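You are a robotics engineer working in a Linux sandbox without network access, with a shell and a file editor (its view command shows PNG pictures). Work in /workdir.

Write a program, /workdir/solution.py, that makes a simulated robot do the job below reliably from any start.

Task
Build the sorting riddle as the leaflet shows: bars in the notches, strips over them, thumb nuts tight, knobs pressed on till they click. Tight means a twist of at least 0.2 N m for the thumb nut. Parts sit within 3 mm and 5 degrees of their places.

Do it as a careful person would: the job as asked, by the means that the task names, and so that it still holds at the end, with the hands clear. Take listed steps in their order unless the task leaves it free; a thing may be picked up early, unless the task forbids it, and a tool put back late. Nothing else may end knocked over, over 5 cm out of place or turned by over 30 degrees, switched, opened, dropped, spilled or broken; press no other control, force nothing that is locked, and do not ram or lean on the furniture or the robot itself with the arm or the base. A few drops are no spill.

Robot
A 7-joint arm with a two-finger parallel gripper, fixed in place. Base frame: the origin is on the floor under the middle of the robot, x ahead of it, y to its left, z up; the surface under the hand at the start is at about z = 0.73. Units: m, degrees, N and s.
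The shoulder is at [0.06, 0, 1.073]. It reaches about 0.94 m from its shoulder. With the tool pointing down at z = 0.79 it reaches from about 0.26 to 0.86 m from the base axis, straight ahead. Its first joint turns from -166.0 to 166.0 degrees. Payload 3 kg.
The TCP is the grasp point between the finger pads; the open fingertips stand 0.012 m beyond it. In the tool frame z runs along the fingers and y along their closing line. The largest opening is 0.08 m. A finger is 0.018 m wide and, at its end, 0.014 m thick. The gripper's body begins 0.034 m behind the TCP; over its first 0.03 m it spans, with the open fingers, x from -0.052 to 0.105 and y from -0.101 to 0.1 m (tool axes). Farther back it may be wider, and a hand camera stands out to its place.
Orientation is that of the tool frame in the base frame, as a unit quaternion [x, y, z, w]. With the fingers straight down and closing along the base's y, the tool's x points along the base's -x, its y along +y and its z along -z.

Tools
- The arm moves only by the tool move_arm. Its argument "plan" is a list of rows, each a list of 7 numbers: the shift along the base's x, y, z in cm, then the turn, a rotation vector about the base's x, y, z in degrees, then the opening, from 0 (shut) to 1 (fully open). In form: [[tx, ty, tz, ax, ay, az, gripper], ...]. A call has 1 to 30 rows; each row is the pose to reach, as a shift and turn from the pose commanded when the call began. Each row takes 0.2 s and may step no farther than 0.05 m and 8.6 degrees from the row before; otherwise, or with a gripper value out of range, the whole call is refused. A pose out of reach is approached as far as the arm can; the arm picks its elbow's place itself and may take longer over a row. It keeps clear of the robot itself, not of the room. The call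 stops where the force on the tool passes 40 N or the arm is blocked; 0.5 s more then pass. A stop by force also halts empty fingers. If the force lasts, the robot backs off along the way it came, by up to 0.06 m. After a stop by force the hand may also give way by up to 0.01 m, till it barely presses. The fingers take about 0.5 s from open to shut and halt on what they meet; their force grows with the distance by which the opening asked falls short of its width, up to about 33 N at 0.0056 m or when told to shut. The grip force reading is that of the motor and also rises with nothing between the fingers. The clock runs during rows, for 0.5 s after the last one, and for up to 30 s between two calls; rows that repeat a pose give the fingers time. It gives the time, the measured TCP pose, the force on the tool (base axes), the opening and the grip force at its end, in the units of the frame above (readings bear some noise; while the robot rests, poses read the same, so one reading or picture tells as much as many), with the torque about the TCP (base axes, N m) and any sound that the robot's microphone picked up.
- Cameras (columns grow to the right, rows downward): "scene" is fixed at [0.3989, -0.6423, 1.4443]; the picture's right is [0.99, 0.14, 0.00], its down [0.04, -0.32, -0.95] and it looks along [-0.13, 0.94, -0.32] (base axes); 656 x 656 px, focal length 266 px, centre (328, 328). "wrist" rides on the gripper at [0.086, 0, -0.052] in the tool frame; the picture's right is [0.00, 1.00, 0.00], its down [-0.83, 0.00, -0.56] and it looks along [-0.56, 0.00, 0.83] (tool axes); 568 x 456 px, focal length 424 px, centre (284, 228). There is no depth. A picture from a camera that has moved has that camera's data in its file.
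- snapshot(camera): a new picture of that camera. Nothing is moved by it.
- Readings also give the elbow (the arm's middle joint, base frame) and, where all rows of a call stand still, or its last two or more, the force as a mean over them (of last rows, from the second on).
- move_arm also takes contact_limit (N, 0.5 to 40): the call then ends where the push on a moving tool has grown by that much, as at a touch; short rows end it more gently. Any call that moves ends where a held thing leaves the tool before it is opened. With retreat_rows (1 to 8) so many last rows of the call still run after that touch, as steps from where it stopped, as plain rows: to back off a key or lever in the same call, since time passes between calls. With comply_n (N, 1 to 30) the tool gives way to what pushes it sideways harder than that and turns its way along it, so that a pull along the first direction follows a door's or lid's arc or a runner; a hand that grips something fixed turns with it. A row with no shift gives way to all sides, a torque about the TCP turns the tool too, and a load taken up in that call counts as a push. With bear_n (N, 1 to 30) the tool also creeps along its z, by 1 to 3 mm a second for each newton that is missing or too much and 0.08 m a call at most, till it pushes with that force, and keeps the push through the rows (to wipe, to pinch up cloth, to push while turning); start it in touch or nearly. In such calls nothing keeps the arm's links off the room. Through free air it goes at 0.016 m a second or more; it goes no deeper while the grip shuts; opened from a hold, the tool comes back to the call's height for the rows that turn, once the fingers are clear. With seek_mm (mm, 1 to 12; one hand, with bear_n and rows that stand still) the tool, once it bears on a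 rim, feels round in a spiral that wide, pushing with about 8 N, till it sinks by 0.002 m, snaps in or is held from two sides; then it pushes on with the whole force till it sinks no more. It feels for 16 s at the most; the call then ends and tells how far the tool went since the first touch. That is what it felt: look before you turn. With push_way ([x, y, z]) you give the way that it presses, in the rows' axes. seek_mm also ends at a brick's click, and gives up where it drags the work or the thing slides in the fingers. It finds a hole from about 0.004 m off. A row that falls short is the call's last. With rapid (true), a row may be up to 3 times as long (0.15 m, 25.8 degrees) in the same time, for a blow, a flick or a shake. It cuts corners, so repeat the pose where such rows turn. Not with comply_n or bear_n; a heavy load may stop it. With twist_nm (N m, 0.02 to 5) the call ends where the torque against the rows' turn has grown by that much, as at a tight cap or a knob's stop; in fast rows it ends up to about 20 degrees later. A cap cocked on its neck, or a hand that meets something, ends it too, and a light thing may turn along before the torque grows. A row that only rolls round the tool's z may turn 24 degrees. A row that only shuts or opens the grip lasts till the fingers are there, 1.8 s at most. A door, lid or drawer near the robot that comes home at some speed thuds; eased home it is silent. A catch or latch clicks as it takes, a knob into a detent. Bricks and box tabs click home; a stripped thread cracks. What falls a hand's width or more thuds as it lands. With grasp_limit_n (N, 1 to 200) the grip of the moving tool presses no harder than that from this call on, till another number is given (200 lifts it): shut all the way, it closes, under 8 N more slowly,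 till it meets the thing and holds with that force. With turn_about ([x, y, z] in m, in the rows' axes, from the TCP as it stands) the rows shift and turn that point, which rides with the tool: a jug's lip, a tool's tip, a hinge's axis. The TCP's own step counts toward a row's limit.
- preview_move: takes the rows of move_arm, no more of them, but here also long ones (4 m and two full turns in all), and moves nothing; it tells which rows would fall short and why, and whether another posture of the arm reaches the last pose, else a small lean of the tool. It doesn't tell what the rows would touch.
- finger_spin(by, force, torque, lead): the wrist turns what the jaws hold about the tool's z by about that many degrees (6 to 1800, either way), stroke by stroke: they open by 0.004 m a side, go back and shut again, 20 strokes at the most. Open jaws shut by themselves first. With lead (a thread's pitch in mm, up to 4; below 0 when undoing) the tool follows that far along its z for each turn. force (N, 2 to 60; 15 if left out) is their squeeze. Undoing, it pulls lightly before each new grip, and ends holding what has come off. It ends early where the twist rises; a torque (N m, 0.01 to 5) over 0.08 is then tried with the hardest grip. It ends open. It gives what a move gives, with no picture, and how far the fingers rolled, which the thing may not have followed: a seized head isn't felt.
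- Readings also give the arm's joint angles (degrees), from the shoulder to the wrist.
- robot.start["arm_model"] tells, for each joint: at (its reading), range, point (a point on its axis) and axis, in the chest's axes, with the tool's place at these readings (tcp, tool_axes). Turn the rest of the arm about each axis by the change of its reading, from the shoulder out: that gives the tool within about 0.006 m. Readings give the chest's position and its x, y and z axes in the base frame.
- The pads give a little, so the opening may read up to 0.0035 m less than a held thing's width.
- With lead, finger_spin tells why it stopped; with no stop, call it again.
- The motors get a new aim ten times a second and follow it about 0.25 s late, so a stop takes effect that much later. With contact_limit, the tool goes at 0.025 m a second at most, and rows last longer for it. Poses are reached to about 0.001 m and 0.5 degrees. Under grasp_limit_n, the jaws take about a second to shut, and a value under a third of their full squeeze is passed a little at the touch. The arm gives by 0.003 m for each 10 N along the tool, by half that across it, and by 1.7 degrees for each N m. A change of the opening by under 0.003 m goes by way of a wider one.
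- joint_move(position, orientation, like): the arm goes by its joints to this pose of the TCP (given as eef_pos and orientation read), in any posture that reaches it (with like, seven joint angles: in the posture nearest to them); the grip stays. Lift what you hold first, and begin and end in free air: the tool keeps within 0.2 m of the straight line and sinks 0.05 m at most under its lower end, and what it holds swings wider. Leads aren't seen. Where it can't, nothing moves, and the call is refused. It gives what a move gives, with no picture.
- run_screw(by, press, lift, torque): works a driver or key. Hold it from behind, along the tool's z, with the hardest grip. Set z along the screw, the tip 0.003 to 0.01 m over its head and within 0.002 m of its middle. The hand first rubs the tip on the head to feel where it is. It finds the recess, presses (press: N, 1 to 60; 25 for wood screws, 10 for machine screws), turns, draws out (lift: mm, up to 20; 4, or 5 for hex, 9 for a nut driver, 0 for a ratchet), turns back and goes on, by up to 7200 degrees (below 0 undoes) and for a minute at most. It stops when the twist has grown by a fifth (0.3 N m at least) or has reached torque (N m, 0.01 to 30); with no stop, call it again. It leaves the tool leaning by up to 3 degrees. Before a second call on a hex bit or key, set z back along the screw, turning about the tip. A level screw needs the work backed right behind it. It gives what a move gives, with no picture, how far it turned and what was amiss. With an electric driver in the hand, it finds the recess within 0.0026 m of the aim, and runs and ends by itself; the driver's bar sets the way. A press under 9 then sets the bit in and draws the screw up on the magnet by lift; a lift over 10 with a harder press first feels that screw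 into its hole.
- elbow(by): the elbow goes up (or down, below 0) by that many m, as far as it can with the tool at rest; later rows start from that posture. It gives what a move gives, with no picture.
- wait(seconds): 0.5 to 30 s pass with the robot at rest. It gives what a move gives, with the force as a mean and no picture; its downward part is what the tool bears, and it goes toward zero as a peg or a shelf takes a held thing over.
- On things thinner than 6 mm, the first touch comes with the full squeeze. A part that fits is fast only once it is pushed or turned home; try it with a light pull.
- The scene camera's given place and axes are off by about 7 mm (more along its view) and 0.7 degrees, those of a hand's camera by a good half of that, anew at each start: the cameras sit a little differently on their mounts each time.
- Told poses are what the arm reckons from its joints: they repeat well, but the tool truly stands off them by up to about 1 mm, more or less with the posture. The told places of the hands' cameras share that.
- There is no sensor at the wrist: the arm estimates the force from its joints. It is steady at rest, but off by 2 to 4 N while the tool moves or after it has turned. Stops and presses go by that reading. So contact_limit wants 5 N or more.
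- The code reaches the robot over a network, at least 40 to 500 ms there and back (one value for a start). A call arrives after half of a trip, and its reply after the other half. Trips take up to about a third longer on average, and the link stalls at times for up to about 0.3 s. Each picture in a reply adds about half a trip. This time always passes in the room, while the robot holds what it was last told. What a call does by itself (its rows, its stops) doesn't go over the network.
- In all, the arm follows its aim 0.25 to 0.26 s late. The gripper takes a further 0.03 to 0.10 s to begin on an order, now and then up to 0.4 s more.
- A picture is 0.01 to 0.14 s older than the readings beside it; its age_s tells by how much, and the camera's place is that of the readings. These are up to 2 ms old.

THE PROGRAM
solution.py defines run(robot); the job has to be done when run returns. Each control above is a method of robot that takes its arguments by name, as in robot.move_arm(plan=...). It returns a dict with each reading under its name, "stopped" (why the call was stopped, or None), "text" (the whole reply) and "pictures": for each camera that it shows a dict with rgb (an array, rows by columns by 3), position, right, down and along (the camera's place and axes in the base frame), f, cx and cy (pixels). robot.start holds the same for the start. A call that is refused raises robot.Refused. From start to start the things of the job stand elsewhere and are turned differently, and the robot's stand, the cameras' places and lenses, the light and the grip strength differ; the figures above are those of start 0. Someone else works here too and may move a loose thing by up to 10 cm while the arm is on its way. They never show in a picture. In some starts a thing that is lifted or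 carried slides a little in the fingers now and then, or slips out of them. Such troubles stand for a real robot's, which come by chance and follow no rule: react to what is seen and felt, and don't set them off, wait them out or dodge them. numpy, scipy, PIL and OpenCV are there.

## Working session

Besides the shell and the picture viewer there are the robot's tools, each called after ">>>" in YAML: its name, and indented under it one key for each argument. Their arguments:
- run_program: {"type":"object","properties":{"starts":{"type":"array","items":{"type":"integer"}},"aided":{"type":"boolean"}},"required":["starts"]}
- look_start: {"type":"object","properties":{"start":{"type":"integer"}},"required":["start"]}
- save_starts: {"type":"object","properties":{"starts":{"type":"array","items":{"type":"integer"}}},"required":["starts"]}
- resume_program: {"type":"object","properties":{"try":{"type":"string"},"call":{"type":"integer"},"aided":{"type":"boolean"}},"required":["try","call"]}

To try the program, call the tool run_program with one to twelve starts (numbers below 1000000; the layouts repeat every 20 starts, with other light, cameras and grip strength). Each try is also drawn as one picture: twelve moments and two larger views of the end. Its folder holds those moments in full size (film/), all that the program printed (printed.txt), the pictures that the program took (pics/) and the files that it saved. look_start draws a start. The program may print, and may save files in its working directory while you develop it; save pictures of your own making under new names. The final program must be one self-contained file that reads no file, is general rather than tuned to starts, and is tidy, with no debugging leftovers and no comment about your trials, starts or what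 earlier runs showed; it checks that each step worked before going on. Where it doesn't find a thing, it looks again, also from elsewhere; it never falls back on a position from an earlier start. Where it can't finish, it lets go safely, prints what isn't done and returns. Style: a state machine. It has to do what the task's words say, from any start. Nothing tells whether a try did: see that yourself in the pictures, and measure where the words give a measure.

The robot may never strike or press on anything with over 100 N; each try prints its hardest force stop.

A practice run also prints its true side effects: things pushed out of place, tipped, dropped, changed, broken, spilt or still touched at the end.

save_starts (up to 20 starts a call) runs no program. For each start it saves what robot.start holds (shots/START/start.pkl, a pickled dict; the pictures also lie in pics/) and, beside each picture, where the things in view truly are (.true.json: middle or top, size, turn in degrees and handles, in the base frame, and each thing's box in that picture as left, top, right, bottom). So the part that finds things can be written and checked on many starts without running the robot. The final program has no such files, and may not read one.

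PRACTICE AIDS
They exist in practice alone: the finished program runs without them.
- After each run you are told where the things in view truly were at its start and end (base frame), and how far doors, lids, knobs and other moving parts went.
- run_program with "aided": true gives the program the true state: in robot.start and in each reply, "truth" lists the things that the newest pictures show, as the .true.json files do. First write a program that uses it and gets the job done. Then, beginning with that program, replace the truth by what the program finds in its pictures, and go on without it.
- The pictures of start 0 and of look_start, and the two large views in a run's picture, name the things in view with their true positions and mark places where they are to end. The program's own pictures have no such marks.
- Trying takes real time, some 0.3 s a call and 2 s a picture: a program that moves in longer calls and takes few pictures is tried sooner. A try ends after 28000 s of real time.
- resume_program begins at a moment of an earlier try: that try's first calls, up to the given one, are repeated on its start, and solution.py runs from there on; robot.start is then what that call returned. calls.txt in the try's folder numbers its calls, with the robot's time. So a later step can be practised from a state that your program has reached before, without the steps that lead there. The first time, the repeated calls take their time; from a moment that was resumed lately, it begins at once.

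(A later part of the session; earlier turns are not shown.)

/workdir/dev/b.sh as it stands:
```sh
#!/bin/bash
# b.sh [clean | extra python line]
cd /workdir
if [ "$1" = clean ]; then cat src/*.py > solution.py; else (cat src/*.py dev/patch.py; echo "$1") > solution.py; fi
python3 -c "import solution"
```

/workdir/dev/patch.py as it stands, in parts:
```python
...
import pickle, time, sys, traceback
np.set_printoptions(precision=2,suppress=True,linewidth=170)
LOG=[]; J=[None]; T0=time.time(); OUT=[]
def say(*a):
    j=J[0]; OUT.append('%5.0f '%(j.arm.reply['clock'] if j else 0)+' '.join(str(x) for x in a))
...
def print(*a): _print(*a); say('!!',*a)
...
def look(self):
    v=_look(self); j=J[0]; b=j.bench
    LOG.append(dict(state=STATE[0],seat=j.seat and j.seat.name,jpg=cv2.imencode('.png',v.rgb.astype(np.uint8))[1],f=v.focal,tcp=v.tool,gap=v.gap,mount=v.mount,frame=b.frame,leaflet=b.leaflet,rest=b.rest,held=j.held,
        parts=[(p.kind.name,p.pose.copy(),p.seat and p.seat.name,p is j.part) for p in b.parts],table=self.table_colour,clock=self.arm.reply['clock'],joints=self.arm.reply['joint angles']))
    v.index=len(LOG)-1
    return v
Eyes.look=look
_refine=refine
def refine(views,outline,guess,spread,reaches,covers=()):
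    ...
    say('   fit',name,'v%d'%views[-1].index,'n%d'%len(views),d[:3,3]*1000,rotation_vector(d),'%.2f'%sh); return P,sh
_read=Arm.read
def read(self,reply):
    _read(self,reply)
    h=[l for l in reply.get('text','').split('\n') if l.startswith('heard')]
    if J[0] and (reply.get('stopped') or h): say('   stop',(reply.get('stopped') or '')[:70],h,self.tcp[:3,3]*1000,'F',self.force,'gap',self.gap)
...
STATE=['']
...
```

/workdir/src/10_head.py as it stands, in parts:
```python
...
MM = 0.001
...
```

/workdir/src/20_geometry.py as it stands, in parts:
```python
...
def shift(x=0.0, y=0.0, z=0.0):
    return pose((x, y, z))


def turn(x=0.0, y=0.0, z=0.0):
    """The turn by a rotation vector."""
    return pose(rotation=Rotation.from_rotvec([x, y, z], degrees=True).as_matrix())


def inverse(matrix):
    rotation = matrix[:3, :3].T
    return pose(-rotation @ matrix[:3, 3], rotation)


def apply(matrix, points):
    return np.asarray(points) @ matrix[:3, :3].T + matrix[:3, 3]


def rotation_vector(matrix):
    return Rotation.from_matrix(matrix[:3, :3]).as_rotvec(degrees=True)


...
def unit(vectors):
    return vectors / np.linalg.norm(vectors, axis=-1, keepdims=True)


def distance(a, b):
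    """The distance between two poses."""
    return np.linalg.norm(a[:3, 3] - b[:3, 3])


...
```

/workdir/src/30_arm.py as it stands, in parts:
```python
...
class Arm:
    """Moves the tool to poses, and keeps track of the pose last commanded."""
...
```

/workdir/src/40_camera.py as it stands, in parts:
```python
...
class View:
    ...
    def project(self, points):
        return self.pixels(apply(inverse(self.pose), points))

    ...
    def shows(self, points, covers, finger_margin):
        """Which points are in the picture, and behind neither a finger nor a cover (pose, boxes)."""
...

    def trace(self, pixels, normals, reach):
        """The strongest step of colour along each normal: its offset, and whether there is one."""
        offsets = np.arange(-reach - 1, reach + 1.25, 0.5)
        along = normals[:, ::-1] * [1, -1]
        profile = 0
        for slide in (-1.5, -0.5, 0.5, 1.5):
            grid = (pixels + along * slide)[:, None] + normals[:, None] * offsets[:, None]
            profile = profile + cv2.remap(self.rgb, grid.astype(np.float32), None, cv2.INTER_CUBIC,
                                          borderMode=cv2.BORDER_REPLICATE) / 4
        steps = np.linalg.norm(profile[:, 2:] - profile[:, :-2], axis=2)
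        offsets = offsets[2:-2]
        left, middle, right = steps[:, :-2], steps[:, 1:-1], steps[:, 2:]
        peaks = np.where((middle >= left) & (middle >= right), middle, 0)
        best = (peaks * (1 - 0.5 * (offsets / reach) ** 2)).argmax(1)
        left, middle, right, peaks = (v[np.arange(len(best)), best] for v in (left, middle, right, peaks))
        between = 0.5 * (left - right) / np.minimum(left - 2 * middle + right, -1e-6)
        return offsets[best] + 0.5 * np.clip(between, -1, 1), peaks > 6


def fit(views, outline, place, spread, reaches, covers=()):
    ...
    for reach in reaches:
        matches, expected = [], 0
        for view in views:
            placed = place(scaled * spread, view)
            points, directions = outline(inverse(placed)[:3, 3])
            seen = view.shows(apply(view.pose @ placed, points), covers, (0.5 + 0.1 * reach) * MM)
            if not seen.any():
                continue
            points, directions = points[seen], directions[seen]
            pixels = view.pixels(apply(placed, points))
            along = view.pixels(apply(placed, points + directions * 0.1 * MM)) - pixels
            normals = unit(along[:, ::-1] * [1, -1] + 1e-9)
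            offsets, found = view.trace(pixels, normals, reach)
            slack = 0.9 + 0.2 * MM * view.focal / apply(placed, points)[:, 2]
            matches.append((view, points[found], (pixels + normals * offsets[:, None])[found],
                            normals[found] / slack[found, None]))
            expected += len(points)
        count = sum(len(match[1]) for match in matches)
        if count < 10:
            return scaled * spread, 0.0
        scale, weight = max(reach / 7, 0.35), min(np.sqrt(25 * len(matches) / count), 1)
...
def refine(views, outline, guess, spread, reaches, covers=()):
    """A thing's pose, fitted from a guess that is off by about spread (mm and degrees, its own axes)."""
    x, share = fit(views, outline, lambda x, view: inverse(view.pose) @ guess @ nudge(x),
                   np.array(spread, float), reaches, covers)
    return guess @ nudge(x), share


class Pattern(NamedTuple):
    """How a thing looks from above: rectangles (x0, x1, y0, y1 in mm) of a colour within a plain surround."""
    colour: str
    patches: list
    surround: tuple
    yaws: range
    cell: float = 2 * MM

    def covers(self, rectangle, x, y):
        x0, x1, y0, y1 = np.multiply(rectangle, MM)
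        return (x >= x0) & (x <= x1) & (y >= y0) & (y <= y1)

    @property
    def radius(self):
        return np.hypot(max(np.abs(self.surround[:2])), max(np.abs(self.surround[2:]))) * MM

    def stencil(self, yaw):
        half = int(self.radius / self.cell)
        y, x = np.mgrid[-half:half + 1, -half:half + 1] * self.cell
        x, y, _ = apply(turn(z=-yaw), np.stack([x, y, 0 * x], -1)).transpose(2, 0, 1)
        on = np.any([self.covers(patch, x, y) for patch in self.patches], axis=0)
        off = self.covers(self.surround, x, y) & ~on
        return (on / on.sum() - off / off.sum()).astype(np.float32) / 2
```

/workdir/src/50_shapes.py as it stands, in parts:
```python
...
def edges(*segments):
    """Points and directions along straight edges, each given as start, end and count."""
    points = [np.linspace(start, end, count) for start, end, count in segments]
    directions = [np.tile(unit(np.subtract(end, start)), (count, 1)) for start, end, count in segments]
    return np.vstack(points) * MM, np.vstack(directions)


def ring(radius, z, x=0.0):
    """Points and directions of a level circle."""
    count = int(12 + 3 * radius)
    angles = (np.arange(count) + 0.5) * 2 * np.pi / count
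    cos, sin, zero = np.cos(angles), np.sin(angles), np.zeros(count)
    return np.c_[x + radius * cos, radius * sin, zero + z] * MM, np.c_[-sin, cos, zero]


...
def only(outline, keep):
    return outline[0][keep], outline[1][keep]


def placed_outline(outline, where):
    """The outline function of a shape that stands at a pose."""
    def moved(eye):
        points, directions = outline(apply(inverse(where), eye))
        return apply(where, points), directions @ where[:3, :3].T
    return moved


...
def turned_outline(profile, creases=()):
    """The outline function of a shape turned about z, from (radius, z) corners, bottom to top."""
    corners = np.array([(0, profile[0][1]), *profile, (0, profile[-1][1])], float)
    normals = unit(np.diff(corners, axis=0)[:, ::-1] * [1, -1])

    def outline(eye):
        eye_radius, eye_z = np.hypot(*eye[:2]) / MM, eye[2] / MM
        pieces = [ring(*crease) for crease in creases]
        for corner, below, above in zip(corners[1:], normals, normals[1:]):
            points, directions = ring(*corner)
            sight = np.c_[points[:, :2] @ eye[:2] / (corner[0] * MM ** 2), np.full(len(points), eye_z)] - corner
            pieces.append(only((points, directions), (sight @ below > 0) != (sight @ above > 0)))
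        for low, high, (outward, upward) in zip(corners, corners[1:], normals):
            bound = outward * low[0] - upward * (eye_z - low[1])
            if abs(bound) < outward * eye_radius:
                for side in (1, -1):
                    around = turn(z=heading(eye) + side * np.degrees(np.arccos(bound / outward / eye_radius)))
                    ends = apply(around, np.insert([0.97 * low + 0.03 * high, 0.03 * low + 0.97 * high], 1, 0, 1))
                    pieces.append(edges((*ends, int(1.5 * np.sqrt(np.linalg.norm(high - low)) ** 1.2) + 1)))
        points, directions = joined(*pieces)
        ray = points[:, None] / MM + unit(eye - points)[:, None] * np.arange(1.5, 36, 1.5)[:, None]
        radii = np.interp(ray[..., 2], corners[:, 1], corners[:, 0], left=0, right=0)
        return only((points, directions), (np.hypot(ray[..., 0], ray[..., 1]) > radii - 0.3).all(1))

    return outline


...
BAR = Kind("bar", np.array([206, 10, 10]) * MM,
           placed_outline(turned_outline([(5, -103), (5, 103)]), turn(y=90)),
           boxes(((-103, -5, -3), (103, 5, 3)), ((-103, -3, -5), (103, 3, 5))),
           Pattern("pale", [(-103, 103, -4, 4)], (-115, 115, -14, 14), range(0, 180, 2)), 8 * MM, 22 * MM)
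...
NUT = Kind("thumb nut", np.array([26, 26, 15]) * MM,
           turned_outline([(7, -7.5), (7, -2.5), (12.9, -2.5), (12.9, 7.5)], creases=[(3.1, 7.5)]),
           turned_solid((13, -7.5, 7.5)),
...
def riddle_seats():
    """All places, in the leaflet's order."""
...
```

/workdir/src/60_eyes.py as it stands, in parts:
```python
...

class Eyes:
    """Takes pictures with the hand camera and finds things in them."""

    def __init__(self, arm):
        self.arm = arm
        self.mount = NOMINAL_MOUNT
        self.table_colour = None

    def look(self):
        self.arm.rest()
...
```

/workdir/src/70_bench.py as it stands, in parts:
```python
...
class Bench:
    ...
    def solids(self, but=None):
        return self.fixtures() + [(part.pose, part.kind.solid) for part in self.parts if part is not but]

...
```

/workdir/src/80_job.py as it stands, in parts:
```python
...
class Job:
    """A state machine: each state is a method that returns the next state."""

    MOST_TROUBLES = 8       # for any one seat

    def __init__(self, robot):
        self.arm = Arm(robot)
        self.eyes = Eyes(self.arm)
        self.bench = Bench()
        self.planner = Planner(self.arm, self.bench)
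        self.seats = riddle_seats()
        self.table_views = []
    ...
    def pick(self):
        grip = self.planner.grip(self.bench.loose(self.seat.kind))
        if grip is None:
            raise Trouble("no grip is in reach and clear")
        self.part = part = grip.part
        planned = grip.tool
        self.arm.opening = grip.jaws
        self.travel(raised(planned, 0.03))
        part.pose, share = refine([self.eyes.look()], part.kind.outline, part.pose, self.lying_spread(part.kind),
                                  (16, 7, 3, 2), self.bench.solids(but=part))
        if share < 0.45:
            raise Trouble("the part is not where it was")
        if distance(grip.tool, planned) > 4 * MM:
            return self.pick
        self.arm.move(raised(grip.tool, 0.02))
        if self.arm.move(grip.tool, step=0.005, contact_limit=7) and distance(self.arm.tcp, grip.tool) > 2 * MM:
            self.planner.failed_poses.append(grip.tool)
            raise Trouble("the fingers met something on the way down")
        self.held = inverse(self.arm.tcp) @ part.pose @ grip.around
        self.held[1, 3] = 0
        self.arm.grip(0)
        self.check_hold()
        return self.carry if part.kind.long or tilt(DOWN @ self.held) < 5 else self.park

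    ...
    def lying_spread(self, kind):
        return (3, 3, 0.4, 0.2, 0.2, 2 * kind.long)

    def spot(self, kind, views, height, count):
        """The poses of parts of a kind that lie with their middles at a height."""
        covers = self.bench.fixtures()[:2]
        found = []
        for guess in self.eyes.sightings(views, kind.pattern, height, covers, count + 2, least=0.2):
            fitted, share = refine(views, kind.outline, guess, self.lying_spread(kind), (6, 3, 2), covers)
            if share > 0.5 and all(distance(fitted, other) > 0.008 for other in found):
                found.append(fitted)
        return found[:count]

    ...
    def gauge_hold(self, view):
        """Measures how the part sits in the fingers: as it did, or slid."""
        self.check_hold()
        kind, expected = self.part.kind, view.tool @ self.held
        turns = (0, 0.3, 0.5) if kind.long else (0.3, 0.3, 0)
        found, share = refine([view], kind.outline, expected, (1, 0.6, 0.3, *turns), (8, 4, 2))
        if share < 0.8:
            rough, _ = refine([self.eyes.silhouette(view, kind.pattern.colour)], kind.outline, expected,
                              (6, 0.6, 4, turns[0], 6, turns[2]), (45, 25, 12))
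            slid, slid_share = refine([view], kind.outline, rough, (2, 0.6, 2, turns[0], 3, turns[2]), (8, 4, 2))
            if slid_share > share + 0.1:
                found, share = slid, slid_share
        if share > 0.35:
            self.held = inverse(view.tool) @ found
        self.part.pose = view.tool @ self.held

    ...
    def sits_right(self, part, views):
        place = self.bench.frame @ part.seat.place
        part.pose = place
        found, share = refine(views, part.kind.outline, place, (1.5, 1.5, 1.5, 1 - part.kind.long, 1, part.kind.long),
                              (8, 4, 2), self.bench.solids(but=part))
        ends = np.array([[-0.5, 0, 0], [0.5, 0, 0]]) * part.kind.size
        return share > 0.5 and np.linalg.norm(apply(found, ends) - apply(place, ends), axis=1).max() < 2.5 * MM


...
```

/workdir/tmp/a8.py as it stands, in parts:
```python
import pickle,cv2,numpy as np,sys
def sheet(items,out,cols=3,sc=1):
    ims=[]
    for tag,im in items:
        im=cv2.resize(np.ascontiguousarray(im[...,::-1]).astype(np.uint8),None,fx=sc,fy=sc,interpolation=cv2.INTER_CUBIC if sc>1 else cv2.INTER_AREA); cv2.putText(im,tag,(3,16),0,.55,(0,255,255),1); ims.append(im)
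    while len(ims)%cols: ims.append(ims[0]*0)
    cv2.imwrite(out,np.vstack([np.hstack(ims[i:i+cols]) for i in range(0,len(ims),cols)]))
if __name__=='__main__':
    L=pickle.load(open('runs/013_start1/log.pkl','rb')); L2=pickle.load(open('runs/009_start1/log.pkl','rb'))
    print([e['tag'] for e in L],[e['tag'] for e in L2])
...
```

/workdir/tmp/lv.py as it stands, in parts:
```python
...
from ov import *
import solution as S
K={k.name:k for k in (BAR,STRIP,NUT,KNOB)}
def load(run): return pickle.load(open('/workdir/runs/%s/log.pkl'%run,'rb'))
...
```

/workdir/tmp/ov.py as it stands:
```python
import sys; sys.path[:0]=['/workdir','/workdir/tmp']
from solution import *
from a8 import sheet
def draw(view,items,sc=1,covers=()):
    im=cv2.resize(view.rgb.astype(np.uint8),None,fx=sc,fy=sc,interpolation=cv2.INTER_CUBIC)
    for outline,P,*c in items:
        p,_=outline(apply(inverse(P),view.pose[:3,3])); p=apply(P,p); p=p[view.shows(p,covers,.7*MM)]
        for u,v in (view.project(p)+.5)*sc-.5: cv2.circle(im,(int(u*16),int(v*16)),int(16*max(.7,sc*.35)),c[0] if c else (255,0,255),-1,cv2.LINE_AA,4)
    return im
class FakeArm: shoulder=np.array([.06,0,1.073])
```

View /workdir/tmp/o.png

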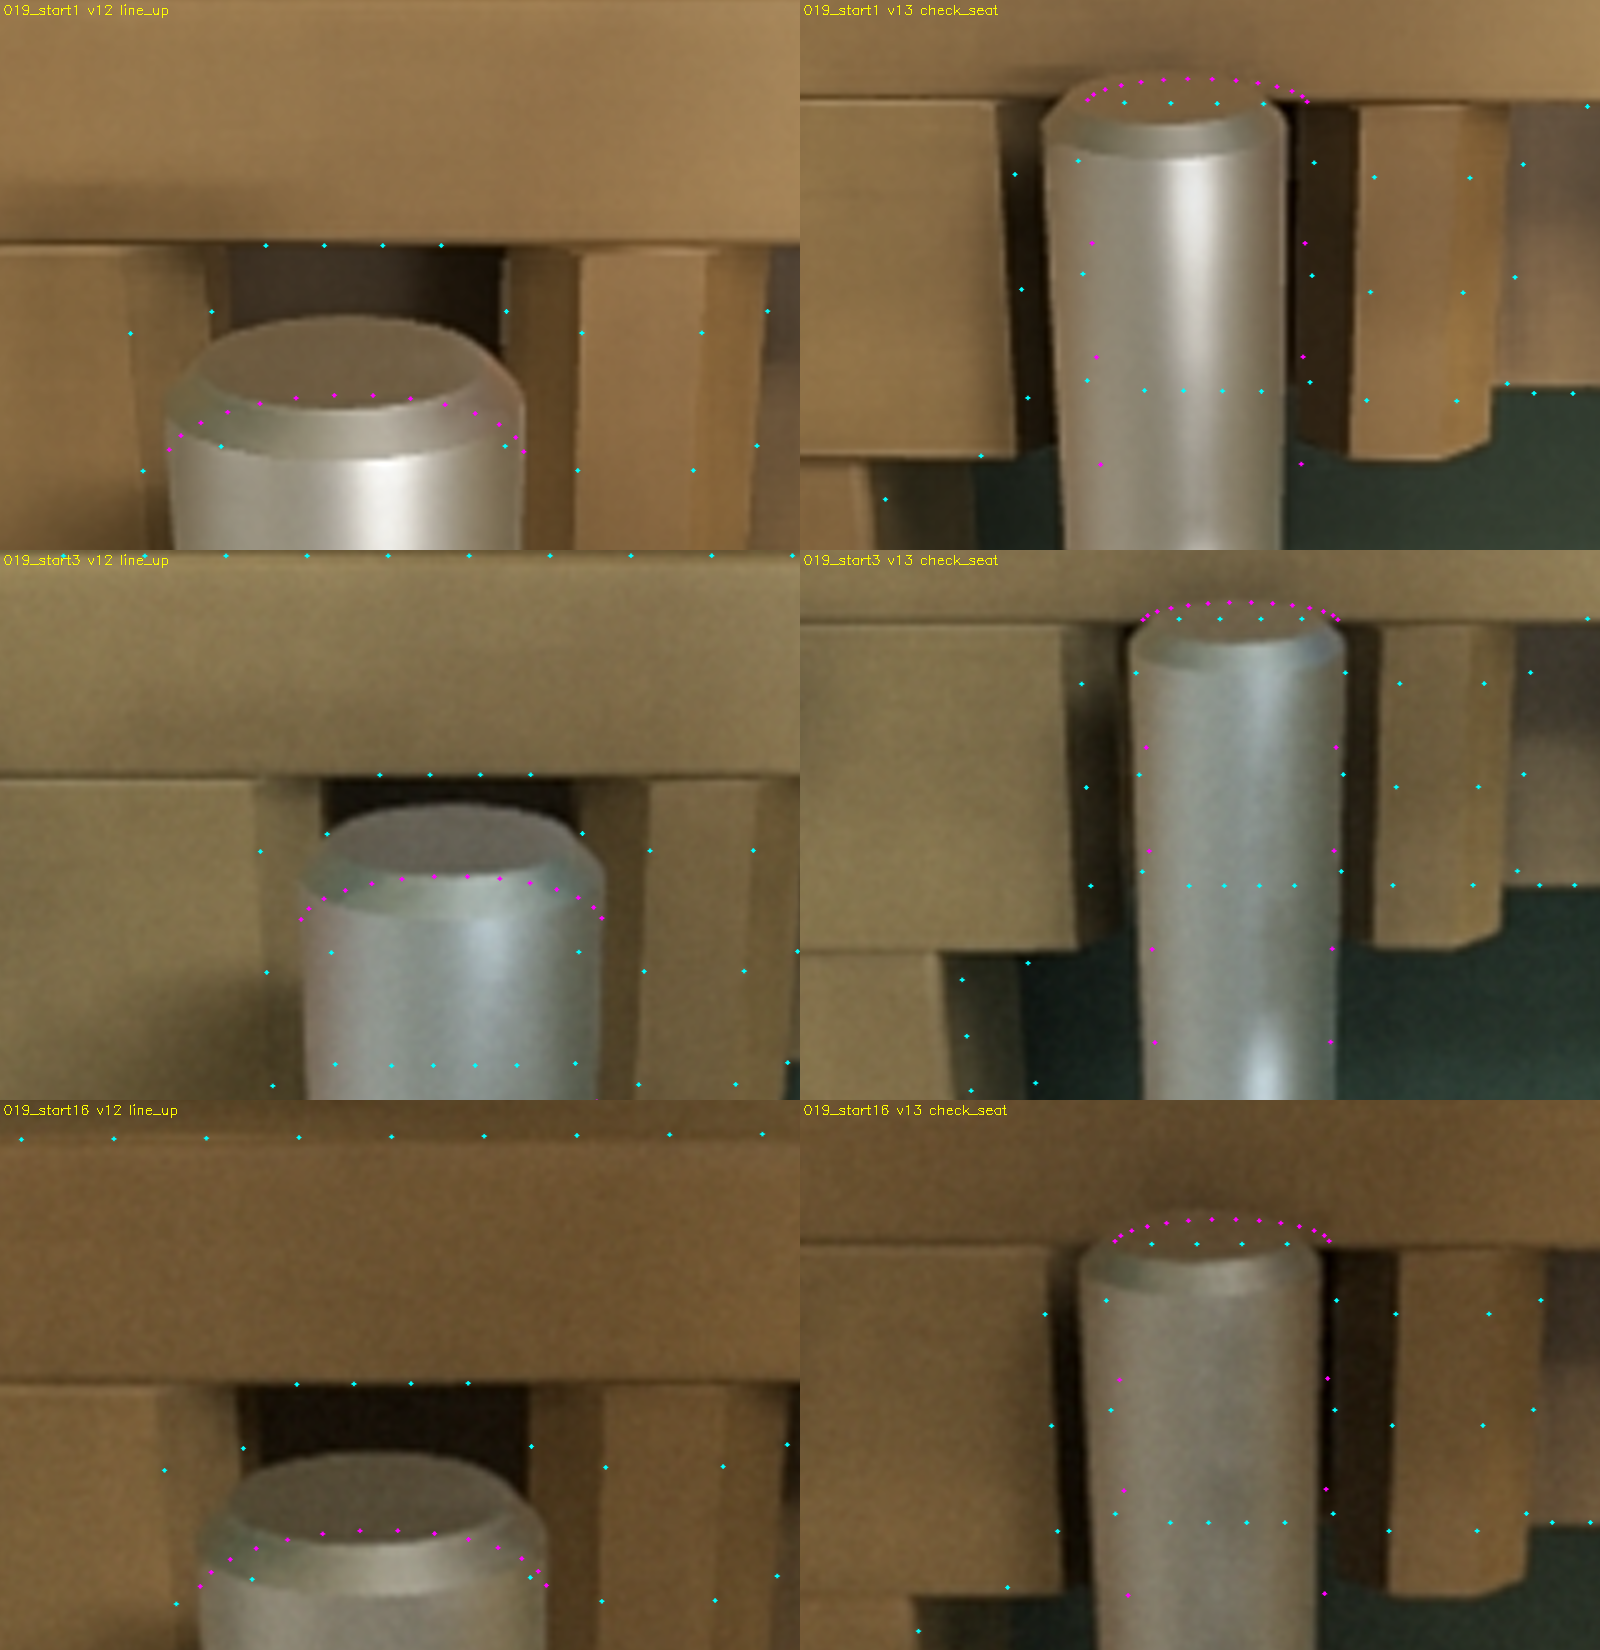

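```bash
cd /workdir && python3 - <<'EOF'
import re
p='src/40_camera.py'; s=open(p).read()
s=s.replace('''    def trace(self, pixels, normals, reach):
''','''    def sample(self, pixels):
        return cv2.remap(self.rgb, pixels.astype(np.float32), None, cv2.INTER_CUBIC, borderMode=cv2.BORDER_REPLICATE)

    def edge_pixels(self, points, directions):
        """The pixels and the normals of edge points that are given in the camera's axes."""
        pixels = self.pixels(points)
        along = self.pixels(points + directions * 0.1 * MM) - pixels
        return pixels, unit(along[..., ::-1] * [1, -1] + 1e-9)

    def trace(self, pixels, normals, reach):
''')
s=s.replace('''        profile = 0
        for slide in (-1.5, -0.5, 0.5, 1.5):
            grid = (pixels + along * slide)[:, None] + normals[:, None] * offsets[:, None]
            profile = profile + cv2.remap(self.rgb, grid.astype(np.float32), None, cv2.INTER_CUBIC,
                                          borderMode=cv2.BORDER_REPLICATE) / 4
''','''        profile = np.mean([self.sample((pixels + along * slide)[:, None] + normals[:, None] * offsets[:, None])
                           for slide in (-1.5, -0.5, 0.5, 1.5)], axis=0)
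''')
s=s.replace('''            points, directions = points[seen], directions[seen]
            pixels = view.pixels(apply(placed, points))
            along = view.pixels(apply(placed, points + directions * 0.1 * MM)) - pixels
            normals = unit(along[:, ::-1] * [1, -1] + 1e-9)
''','''            points = points[seen]
            pixels, normals = view.edge_pixels(apply(placed, points), directions[seen] @ placed[:3, :3].T)
''')
s=s.replace('''class Pattern(NamedTuple):''','''def scan(views, outline, guess, offsets, covers=()):
    """A thing's pose after the one of some shifts (its own axes) that lays its outline on the most edges."""
    scores = np.zeros(len(offsets))
    for view in views:
        placed = inverse(view.pose) @ guess
        points, directions = outline(inverse(placed)[:3, 3])
        seen = view.shows(apply(guess, points), covers, 1.5 * MM)
        if seen.any():
            pixels, normals = view.edge_pixels(apply(placed, points[seen] + offsets[:, None]),
                                               directions[seen] @ placed[:3, :3].T)
            steps = np.linalg.norm(view.sample(pixels + 1.5 * normals) - view.sample(pixels - 1.5 * normals), axis=2)
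            scores += np.tanh(steps / 25).sum(1)
    return guess @ shift(*offsets[(scores - np.linalg.norm(offsets, axis=1) / (5 * MM)).argmax()])


class Pattern(NamedTuple):''')
open(p,'w').write(s)
EOF
dev/b.sh; cat > tmp/b1.py <<'EOF'
from lv import *
ims=[]
for ch in (0.8,):
  out=placed_outline(turned_outline([(5-ch,-103),(5,-103+ch),(5,103-ch),(5-ch,103)],creases=[(r,s*z) for s in (1,-1) for r,z in ((5-ch,103),(5,103-ch))]),turn(y=90))
  for run in ('019_start1','019_start3','019_start16'):
    L=load(run)
    for i in (11,12,13):
        e=L[i]; v=view(e); P=[p for k,p,s,c in e['parts'] if c][0]
        if i==12: P=e['tcp']@e['held']
        if i==13: P=e['frame']@riddle_seats()[0].place
        sp=(3,3,.4,0,.2,2) if i<13 else (2,2,4,0,3,1)
        A,sh=refine([v],out,P,sp,(16,7))
        B=scan([v],out,A,np.outer(np.arange(-6,6.1,.2),[MM,0,0]))
        C,sh=refine([v],out,B,sp,(3,2))
        print(run,i,*[(inverse(P)@X)[:3,3]*1000 for X in (A,B,C)],sh)
        im=draw(v,[(out,C)],4); ends=v.project(apply(C,[[-.103,0,0],[.103,0,0]])); u,w=(ends[ends[:,1].argmin()]*4).astype(int)
        im=np.pad(im,((300,300),(300,300),(0,0))); ims.append(im[w+150:w+500,u+50:u+550])
cv2.imwrite('/workdir/tmp/o.png',np.vstack([np.hstack(ims[i:i+3]) for i in range(0,len(ims),3)])[...,::-1])
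EOF
cd tmp && python3 b1.py
```

```text
Traceback (most recent call last):
  File "/workdir/tmp/b1.py", line 12, in <module>
    A,sh=refine([v],out,P,sp,(16,7))
         ~~~~~~^^^^^^^^^^^^^^^^^^^^^
  File "/workdir/solution.py", line 1319, in refine
    say('   fit',name,'v%d'%views[-1].index,'n%d'%len(views),d[:3,3]*1000,rotation_vector(d),'%.2f'%sh); return P,sh
                            ^^^^^^^^^^^^^^^
AttributeError: 'View' object has no attribute 'index'
```

View /workdir/tmp/o.png

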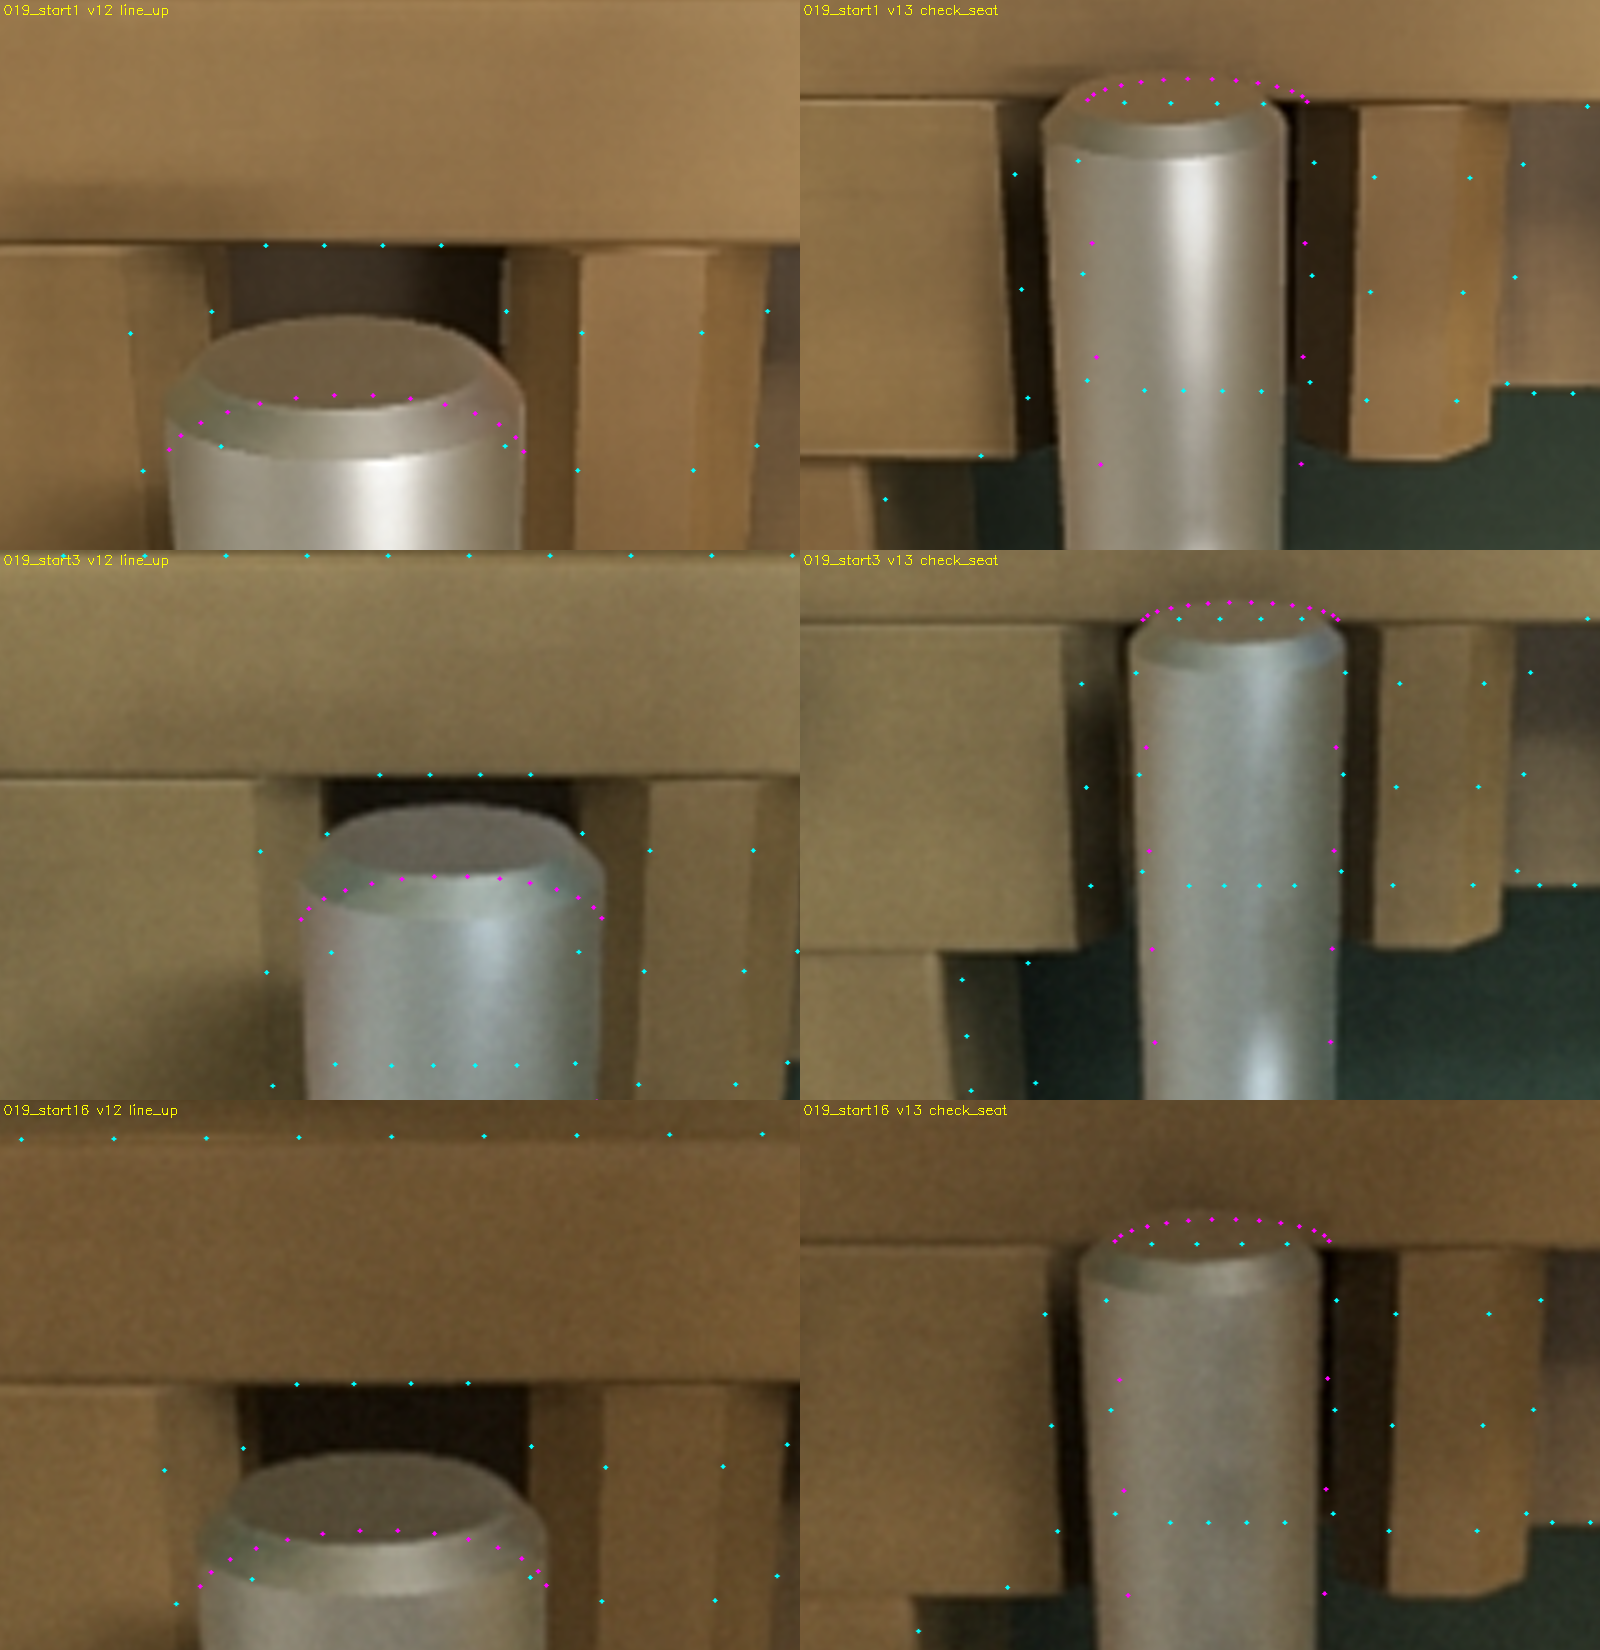

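```bash
cd /workdir && cat > dev/b.sh <<'EOF'
#!/bin/bash
# b.sh [clean | extra python line]
cd /workdir
cat src/*.py > tmp/clean.py
if [ "$1" = clean ]; then cat src/*.py > solution.py; else (cat src/*.py dev/patch.py; echo "$1") > solution.py; fi
python3 -c "import solution"
EOF
dev/b.sh; sed -i 's/^from solution import \*/from clean import */; s/^from a8 import sheet//' tmp/ov.py; sed -i 's/^import solution as S/import clean as S/' tmp/lv.py; cd tmp && python3 b1.py
```

```text
019_start1 11 [-0.11583446  1.67246771 -0.01420907] [-1.3157256   1.65631134 -0.01468382] [-1.21794969  1.67435758 -0.02335863] 0.9292035398230089
019_start1 12 [-1.83062625  0.46878407 -0.04503702] [-2.03062624  0.468857   -0.04506109] [-1.89336148  0.55815245 -0.1513221 ] 0.925
019_start1 13 [-1.73082927 -1.0086701   4.52476044] [-1.73082927 -1.0086701   4.52476044] [-2.38955109 -0.95783422  5.72160286] 0.9504132231404959
019_start3 11 [ 1.8513597  -0.51049012 -0.01203259] [ 1.8513597  -0.51049012 -0.01203259] [ 1.75196998 -0.51398015 -0.04359028] 0.865546218487395
019_start3 12 [-1.91668968e+00 -1.07888847e+00 -1.44835780e-05] [-1.91668968e+00 -1.07888847e+00 -1.44835780e-05] [-1.98693891 -1.06551612  0.01391584] 0.8837209302325582
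019_start3 13 [-0.87431009 -0.39533763  4.41351255] [-1.07427024 -0.39494104  4.4174849 ] [-2.02159853 -0.3831503   6.09982691] 0.9461538461538461
019_start16 11 [ 0.06753235  0.97083513 -0.01152874] [ 0.66750003  0.97706067 -0.0113646 ] [ 0.65628895  0.98153203 -0.09300303] 0.8648648648648649
019_start16 12 [-1.81354989 -0.43876518 -0.0341013 ] [-1.81354989 -0.43876518 -0.0341013 ] [-1.8448608  -0.39001446 -0.059111  ] 0.9125
019_start16 13 [-1.30695407 -0.65918897  5.19666341] [ 0.0929084  -0.65657069  5.17721632] [-0.74254897 -0.60371954  6.83246239] 0.7796610169491526
```

View /workdir/tmp/o.png

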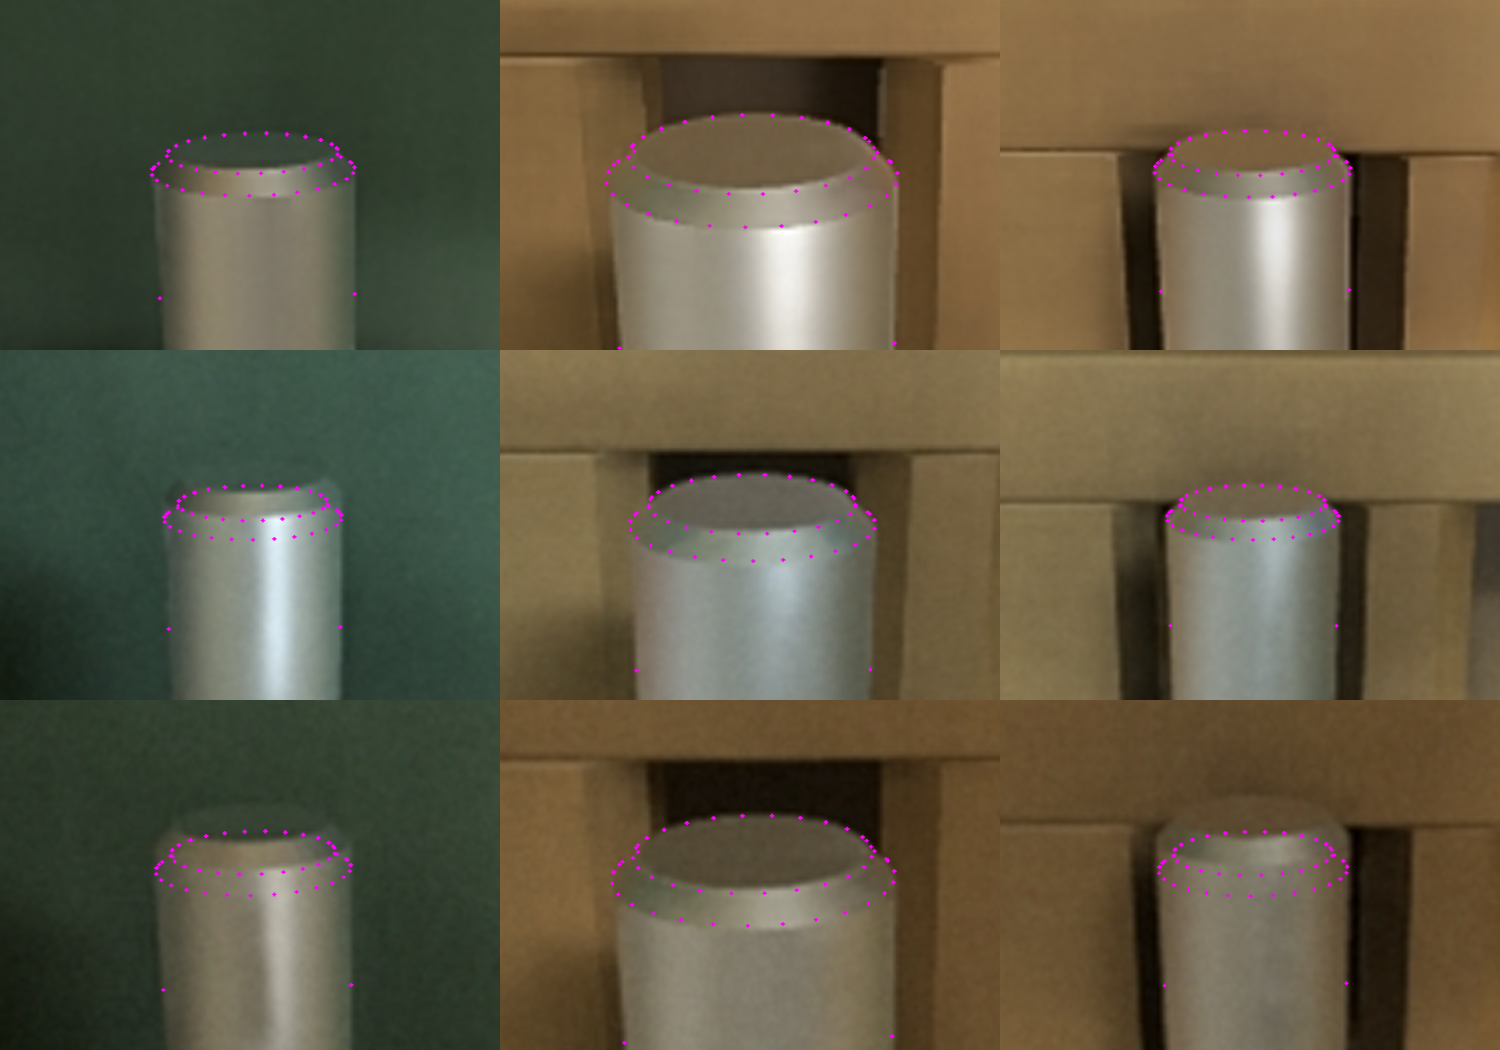

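```bash
cd /workdir && python3 - <<'EOF'
p='src/50_shapes.py'; s=open(p).read()
s=s.replace('''    """The outline function of a shape turned about z, from (radius, z) corners, bottom to top."""''','''    """The outline function of a shape turned about z, from (radius, z) corners, bottom to top.

    The corners named as creases also show where both their faces do, and count as often as named.
    """''')
s=s.replace('''        pieces = [ring(*crease) for crease in creases]
''','''        pieces = []
''')
s=s.replace('''            pieces.append(only((points, directions), (sight @ below > 0) != (sight @ above > 0)))
''','''            faces_seen = (sight @ below > 0).astype(int) + (sight @ above > 0)
            pieces += [only((points, directions), faces_seen == faces)
                       for faces in [1] + [2] * creases.count(tuple(corner))]
''')
s=s.replace('''placed_outline(turned_outline([(5, -103), (5, 103)]), turn(y=90)),''','''placed_outline(turned_outline([(4, -103), (5, -102), (5, 102), (4, 103)],
                                         creases=[(5, -102), (5, 102)] + 3 * [(4, -103), (4, 103)]), turn(y=90)),''')
s=s.replace('''(12.9, -2.5), (12.9, 7.5)], creases''','''(12.9, -2.5), (12.9, 7.5), (3.1, 7.5)], creases''')
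open(p,'w').write(s)
p='src/40_camera.py'; s=open(p).read()
s=s.replace("np.tanh(steps / 25)","np.tanh(steps / 40)")
open(p,'w').write(s)
EOF
dev/b.sh; cat > tmp/b1.py <<'EOF'
from lv import *
np.set_printoptions(precision=1,suppress=True)
ims=[]; out=BAR.outline
for run in ('019_start1','019_start3','019_start16'):
    L=load(run)
    for i,e in enumerate(L):
        if e['state'] not in ('pick','line_up','check_seat') or i>24: continue
        v=view(e); P=[p for k,p,s,c in e['parts'] if c][0]
        if e['state']=='line_up': P=e['tcp']@e['held']
        if e['state']=='check_seat': P=e['frame']@riddle_seats()[0].place
        sp=(3,3,.4,0,.2,2) if e['state']!='check_seat' else (2,2,4,0,3,1)
        A,sh=refine([v],out,P,sp,(16,7))
        B=scan([v],out,A,np.outer(np.arange(-6,6.1,.2),[MM,0,0]))
        C,sh=refine([v],out,B,sp,(3,2))
        print(run,i,e['state'],*[(inverse(P)@X)[:3,3]*1000 for X in (A,C)],'%.2f'%sh)
        im=draw(v,[(out,C)],3); ends=v.project(apply(C,[[-.103,0,0],[.103,0,0]])); u,w=(ends[ends[:,1].argmin()]*3).astype(int).clip(0,1300)
        im=np.pad(im,((300,300),(300,300),(0,0))); ims.append(im[w+220:w+420,u+170:u+430])
while len(ims)%6: ims.append(ims[0]*0)
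cv2.imwrite('/workdir/tmp/o.png',np.vstack([np.hstack(ims[i:i+6]) for i in range(0,len(ims),6)])[...,::-1])
EOF
cd tmp && python3 b1.py
```

```text
019_start1 11 pick [-1.3  1.7 -0. ] [-1.3  1.7 -0. ] 0.90
019_start1 12 line_up [-0.7  0.5  0. ] [-2.   0.5 -0.1] 0.96
019_start1 13 check_seat [-2.  -1.   4.4] [-2.5 -0.9  5.9] 0.95
019_start1 18 pick [0.5 2.  0. ] [2.3 2.  0.1] 0.63
019_start1 19 line_up [-0.2  1.9 -0.1] [-0.5  1.9 -0.1] 0.58
019_start1 20 line_up [-1.1  1.   0. ] [-6.   0.3  0.1] 0.77
019_start1 21 line_up [-0.7  1.8  0. ] [-0.2  1.2  0.1] 0.67
019_start1 22 check_seat [-0.9 -1.2  3.2] [-2.5 -0.7  8.2] 0.78
019_start3 11 pick [ 0.4 -0.5 -0. ] [ 1.7 -0.5 -0.1] 0.89
019_start3 12 line_up [-2.  -1.2  0. ] [-2.1 -1.1  0.1] 0.90
019_start3 13 check_seat [-0.2 -0.5  3.1] [-2.1 -0.4  6.1] 0.89
019_start3 18 pick [ 1.5 -0.5 -0. ] [ 1.6 -0.5 -0. ] 0.82
019_start3 19 line_up [-1.7 -1.   0.1] [-1.8 -1.1  0.2] 0.92
019_start3 20 line_up [-1.3 -0.2  0.2] [-1.5 -0.3  0.5] 0.94
019_start3 22 pick [-1.5  1.1 -0. ] [-1.6  1.1 -0. ] 0.92
019_start3 23 line_up [-1.7 -1.1  0. ] [-1.7 -1.1 -0.1] 0.91
019_start3 24 line_up [-1.3 -0.   0.1] [-1.4 -0.1  0.3] 0.93
019_start16 11 pick [-0.8  1.  -0. ] [-0.8  1.  -0.1] 0.96
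019_start16 12 line_up [-1.9 -0.4 -0. ] [-2.  -0.5  0. ] 0.95
019_start16 13 check_seat [-1.5 -0.7  4.8] [-2.7 -0.6  6.5] 0.90
019_start16 18 pick [-0.5  1.3 -0. ] [-0.5  1.3 -0.1] 0.89
019_start16 19 line_up [-1.9 -0.4  0. ] [-1.9 -0.5  0.2] 0.96
019_start16 20 line_up [0.7 0.  0.2] [0.5 0.  0.7] 0.74
```

View /workdir/tmp/o.png

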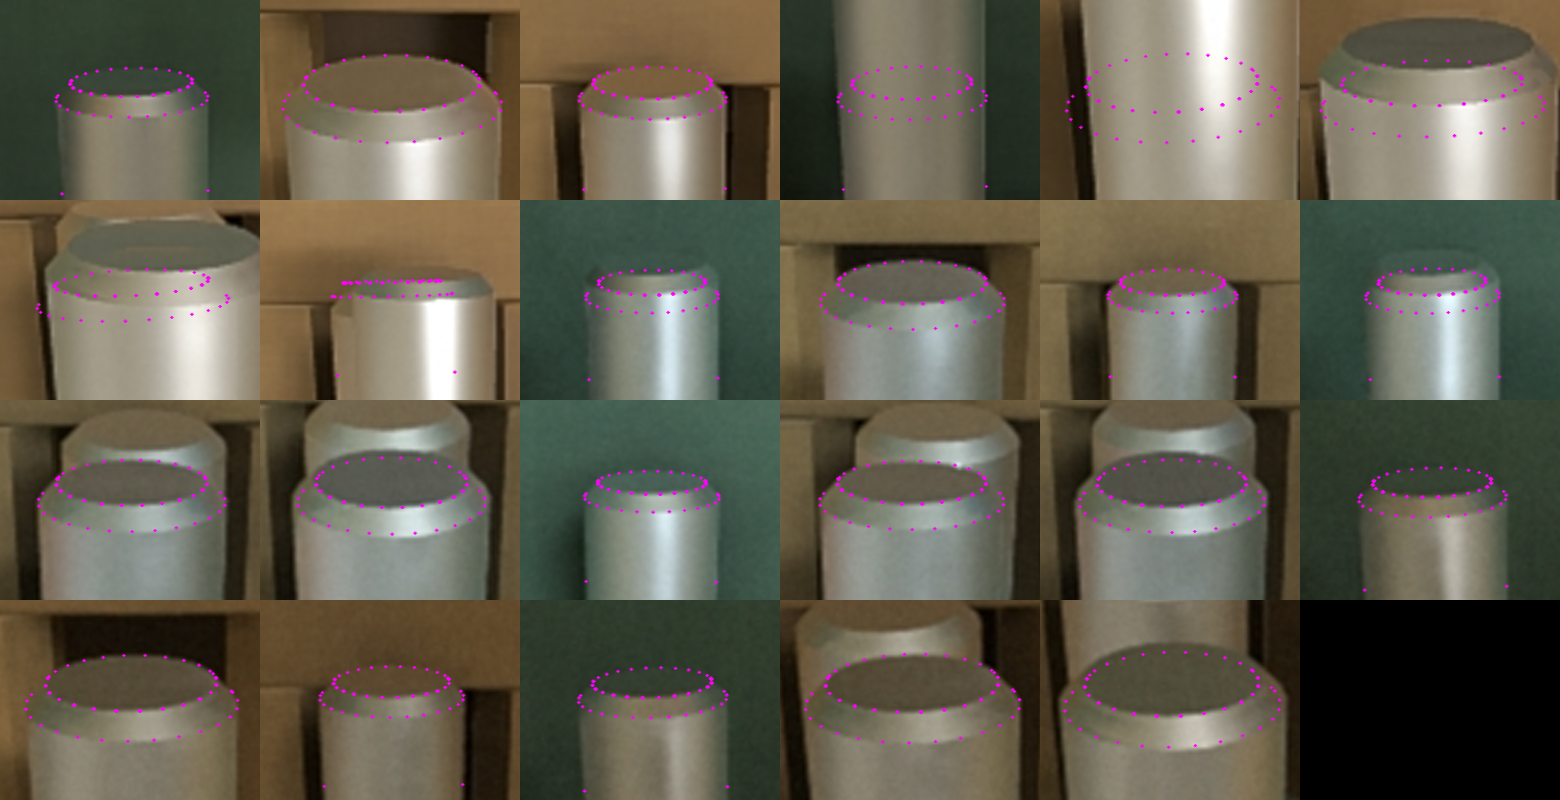

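```bash
cd /workdir && python3 - <<'EOF'
p='src/60_eyes.py'; s=open(p).read()
s=s.replace('''class Eyes:
''','''def measure(views, kind, guess, spread, covers=()):
    """A part's pose from a guess that is off by about spread, and the share of its outline that fits."""
    if kind.long:
        reach = max(2.5 * spread[1] * MM * view.focal / distance(view.pose, guess) for view in views) + 5
        guess, _ = refine(views, kind.outline, guess, spread, (reach, reach / 2), covers)
        offsets = np.linspace(-4, 4, 161)[:, None] * [spread[0], 0, 0]
    else:
        offsets = np.mgrid[-3:3:31j, -3:3:31j, 0:1].reshape(3, -1).T * spread[:3]
    guess = scan(views, kind.outline, guess, offsets * MM, covers)
    return refine(views, kind.outline, guess, spread, (3, 2) if kind.long else (5, 3, 2), covers)


class Eyes:
''')
open(p,'w').write(s)
p='src/80_job.py'; s=open(p).read()
s=s.replace('''        part.pose, share = refine([self.eyes.look()], part.kind.outline, part.pose, self.lying_spread(part.kind),
                                  (16, 7, 3, 2), self.bench.solids(but=part))
''','''        part.pose, share = measure([self.eyes.look()], part.kind, part.pose, self.lying_spread(part.kind),
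                                   self.bench.solids(but=part))
''')
s=s.replace("return (3, 3, 0.4, 0.2, 0.2, 2 * kind.long)","return (4, 2.5, 0.4, 0.2, 0.2, 2) if kind.long else (2, 2, 0.4, 0.2, 0.2, 0)")
s=s.replace("refine(views, kind.outline, guess, self.lying_spread(kind), (6, 3, 2), covers)","measure(views, kind, guess, self.lying_spread(kind), covers)")
s=s.replace("refine([view], kind.outline, expected, (1, 0.6, 0.3, *turns), (8, 4, 2))","measure([view], kind, expected, (1 + kind.long, 0.6, 0.3, *turns))")
s=s.replace("refine([view], kind.outline, rough, (2, 0.6, 2, turns[0], 3, turns[2]), (8, 4, 2))","measure([view], kind, rough, (2, 0.6, 2, turns[0], 3, turns[2]))")
s=s.replace('''refine(views, part.kind.outline, place, (1.5, 1.5, 1.5, 1 - part.kind.long, 1, part.kind.long),
                              (8, 4, 2), self.bench.solids(but=part))''','''measure(views, part.kind, place, (1, 1, 1.5, 1 - part.kind.long, 1, part.kind.long),
                               self.bench.solids(but=part))''')
s=s.replace("MOST_TROUBLES = 8 ","MOST_TROUBLES = 8 ")
open(p,'w').write(s)
p='dev/patch.py'; s=open(p).read()
a=s.index('_refine=refine'); b=s.index('_read=Arm.read')
s=s[:a]+'''_measure=measure
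def measure(views,kind,guess,spread,covers=()):
    P,sh=_measure(views,kind,guess,spread,covers); d=inverse(guess)@P
    if STATE[0]!='take_stock': say('   fit',kind.name,'v%d'%views[-1].index,'n%d'%len(views),d[:3,3]*1000,rotation_vector(d),'%.2f'%sh)
    return P,sh
_gf=Job.gauge_frame
def gf(self,views):
    F=self.bench.frame; _gf(self,views); d=inverse(F)@self.bench.frame; say('   frame',d[:3,3]*1000,rotation_vector(d)[2].round(2))
Job.gauge_frame=gf
'''+s[b:]
s=s.replace("precision=2","precision=1")
open(p,'w').write(s)
EOF
dev/b.sh "Job.MOST_TROUBLES=0"
```

```text
(no output)
```

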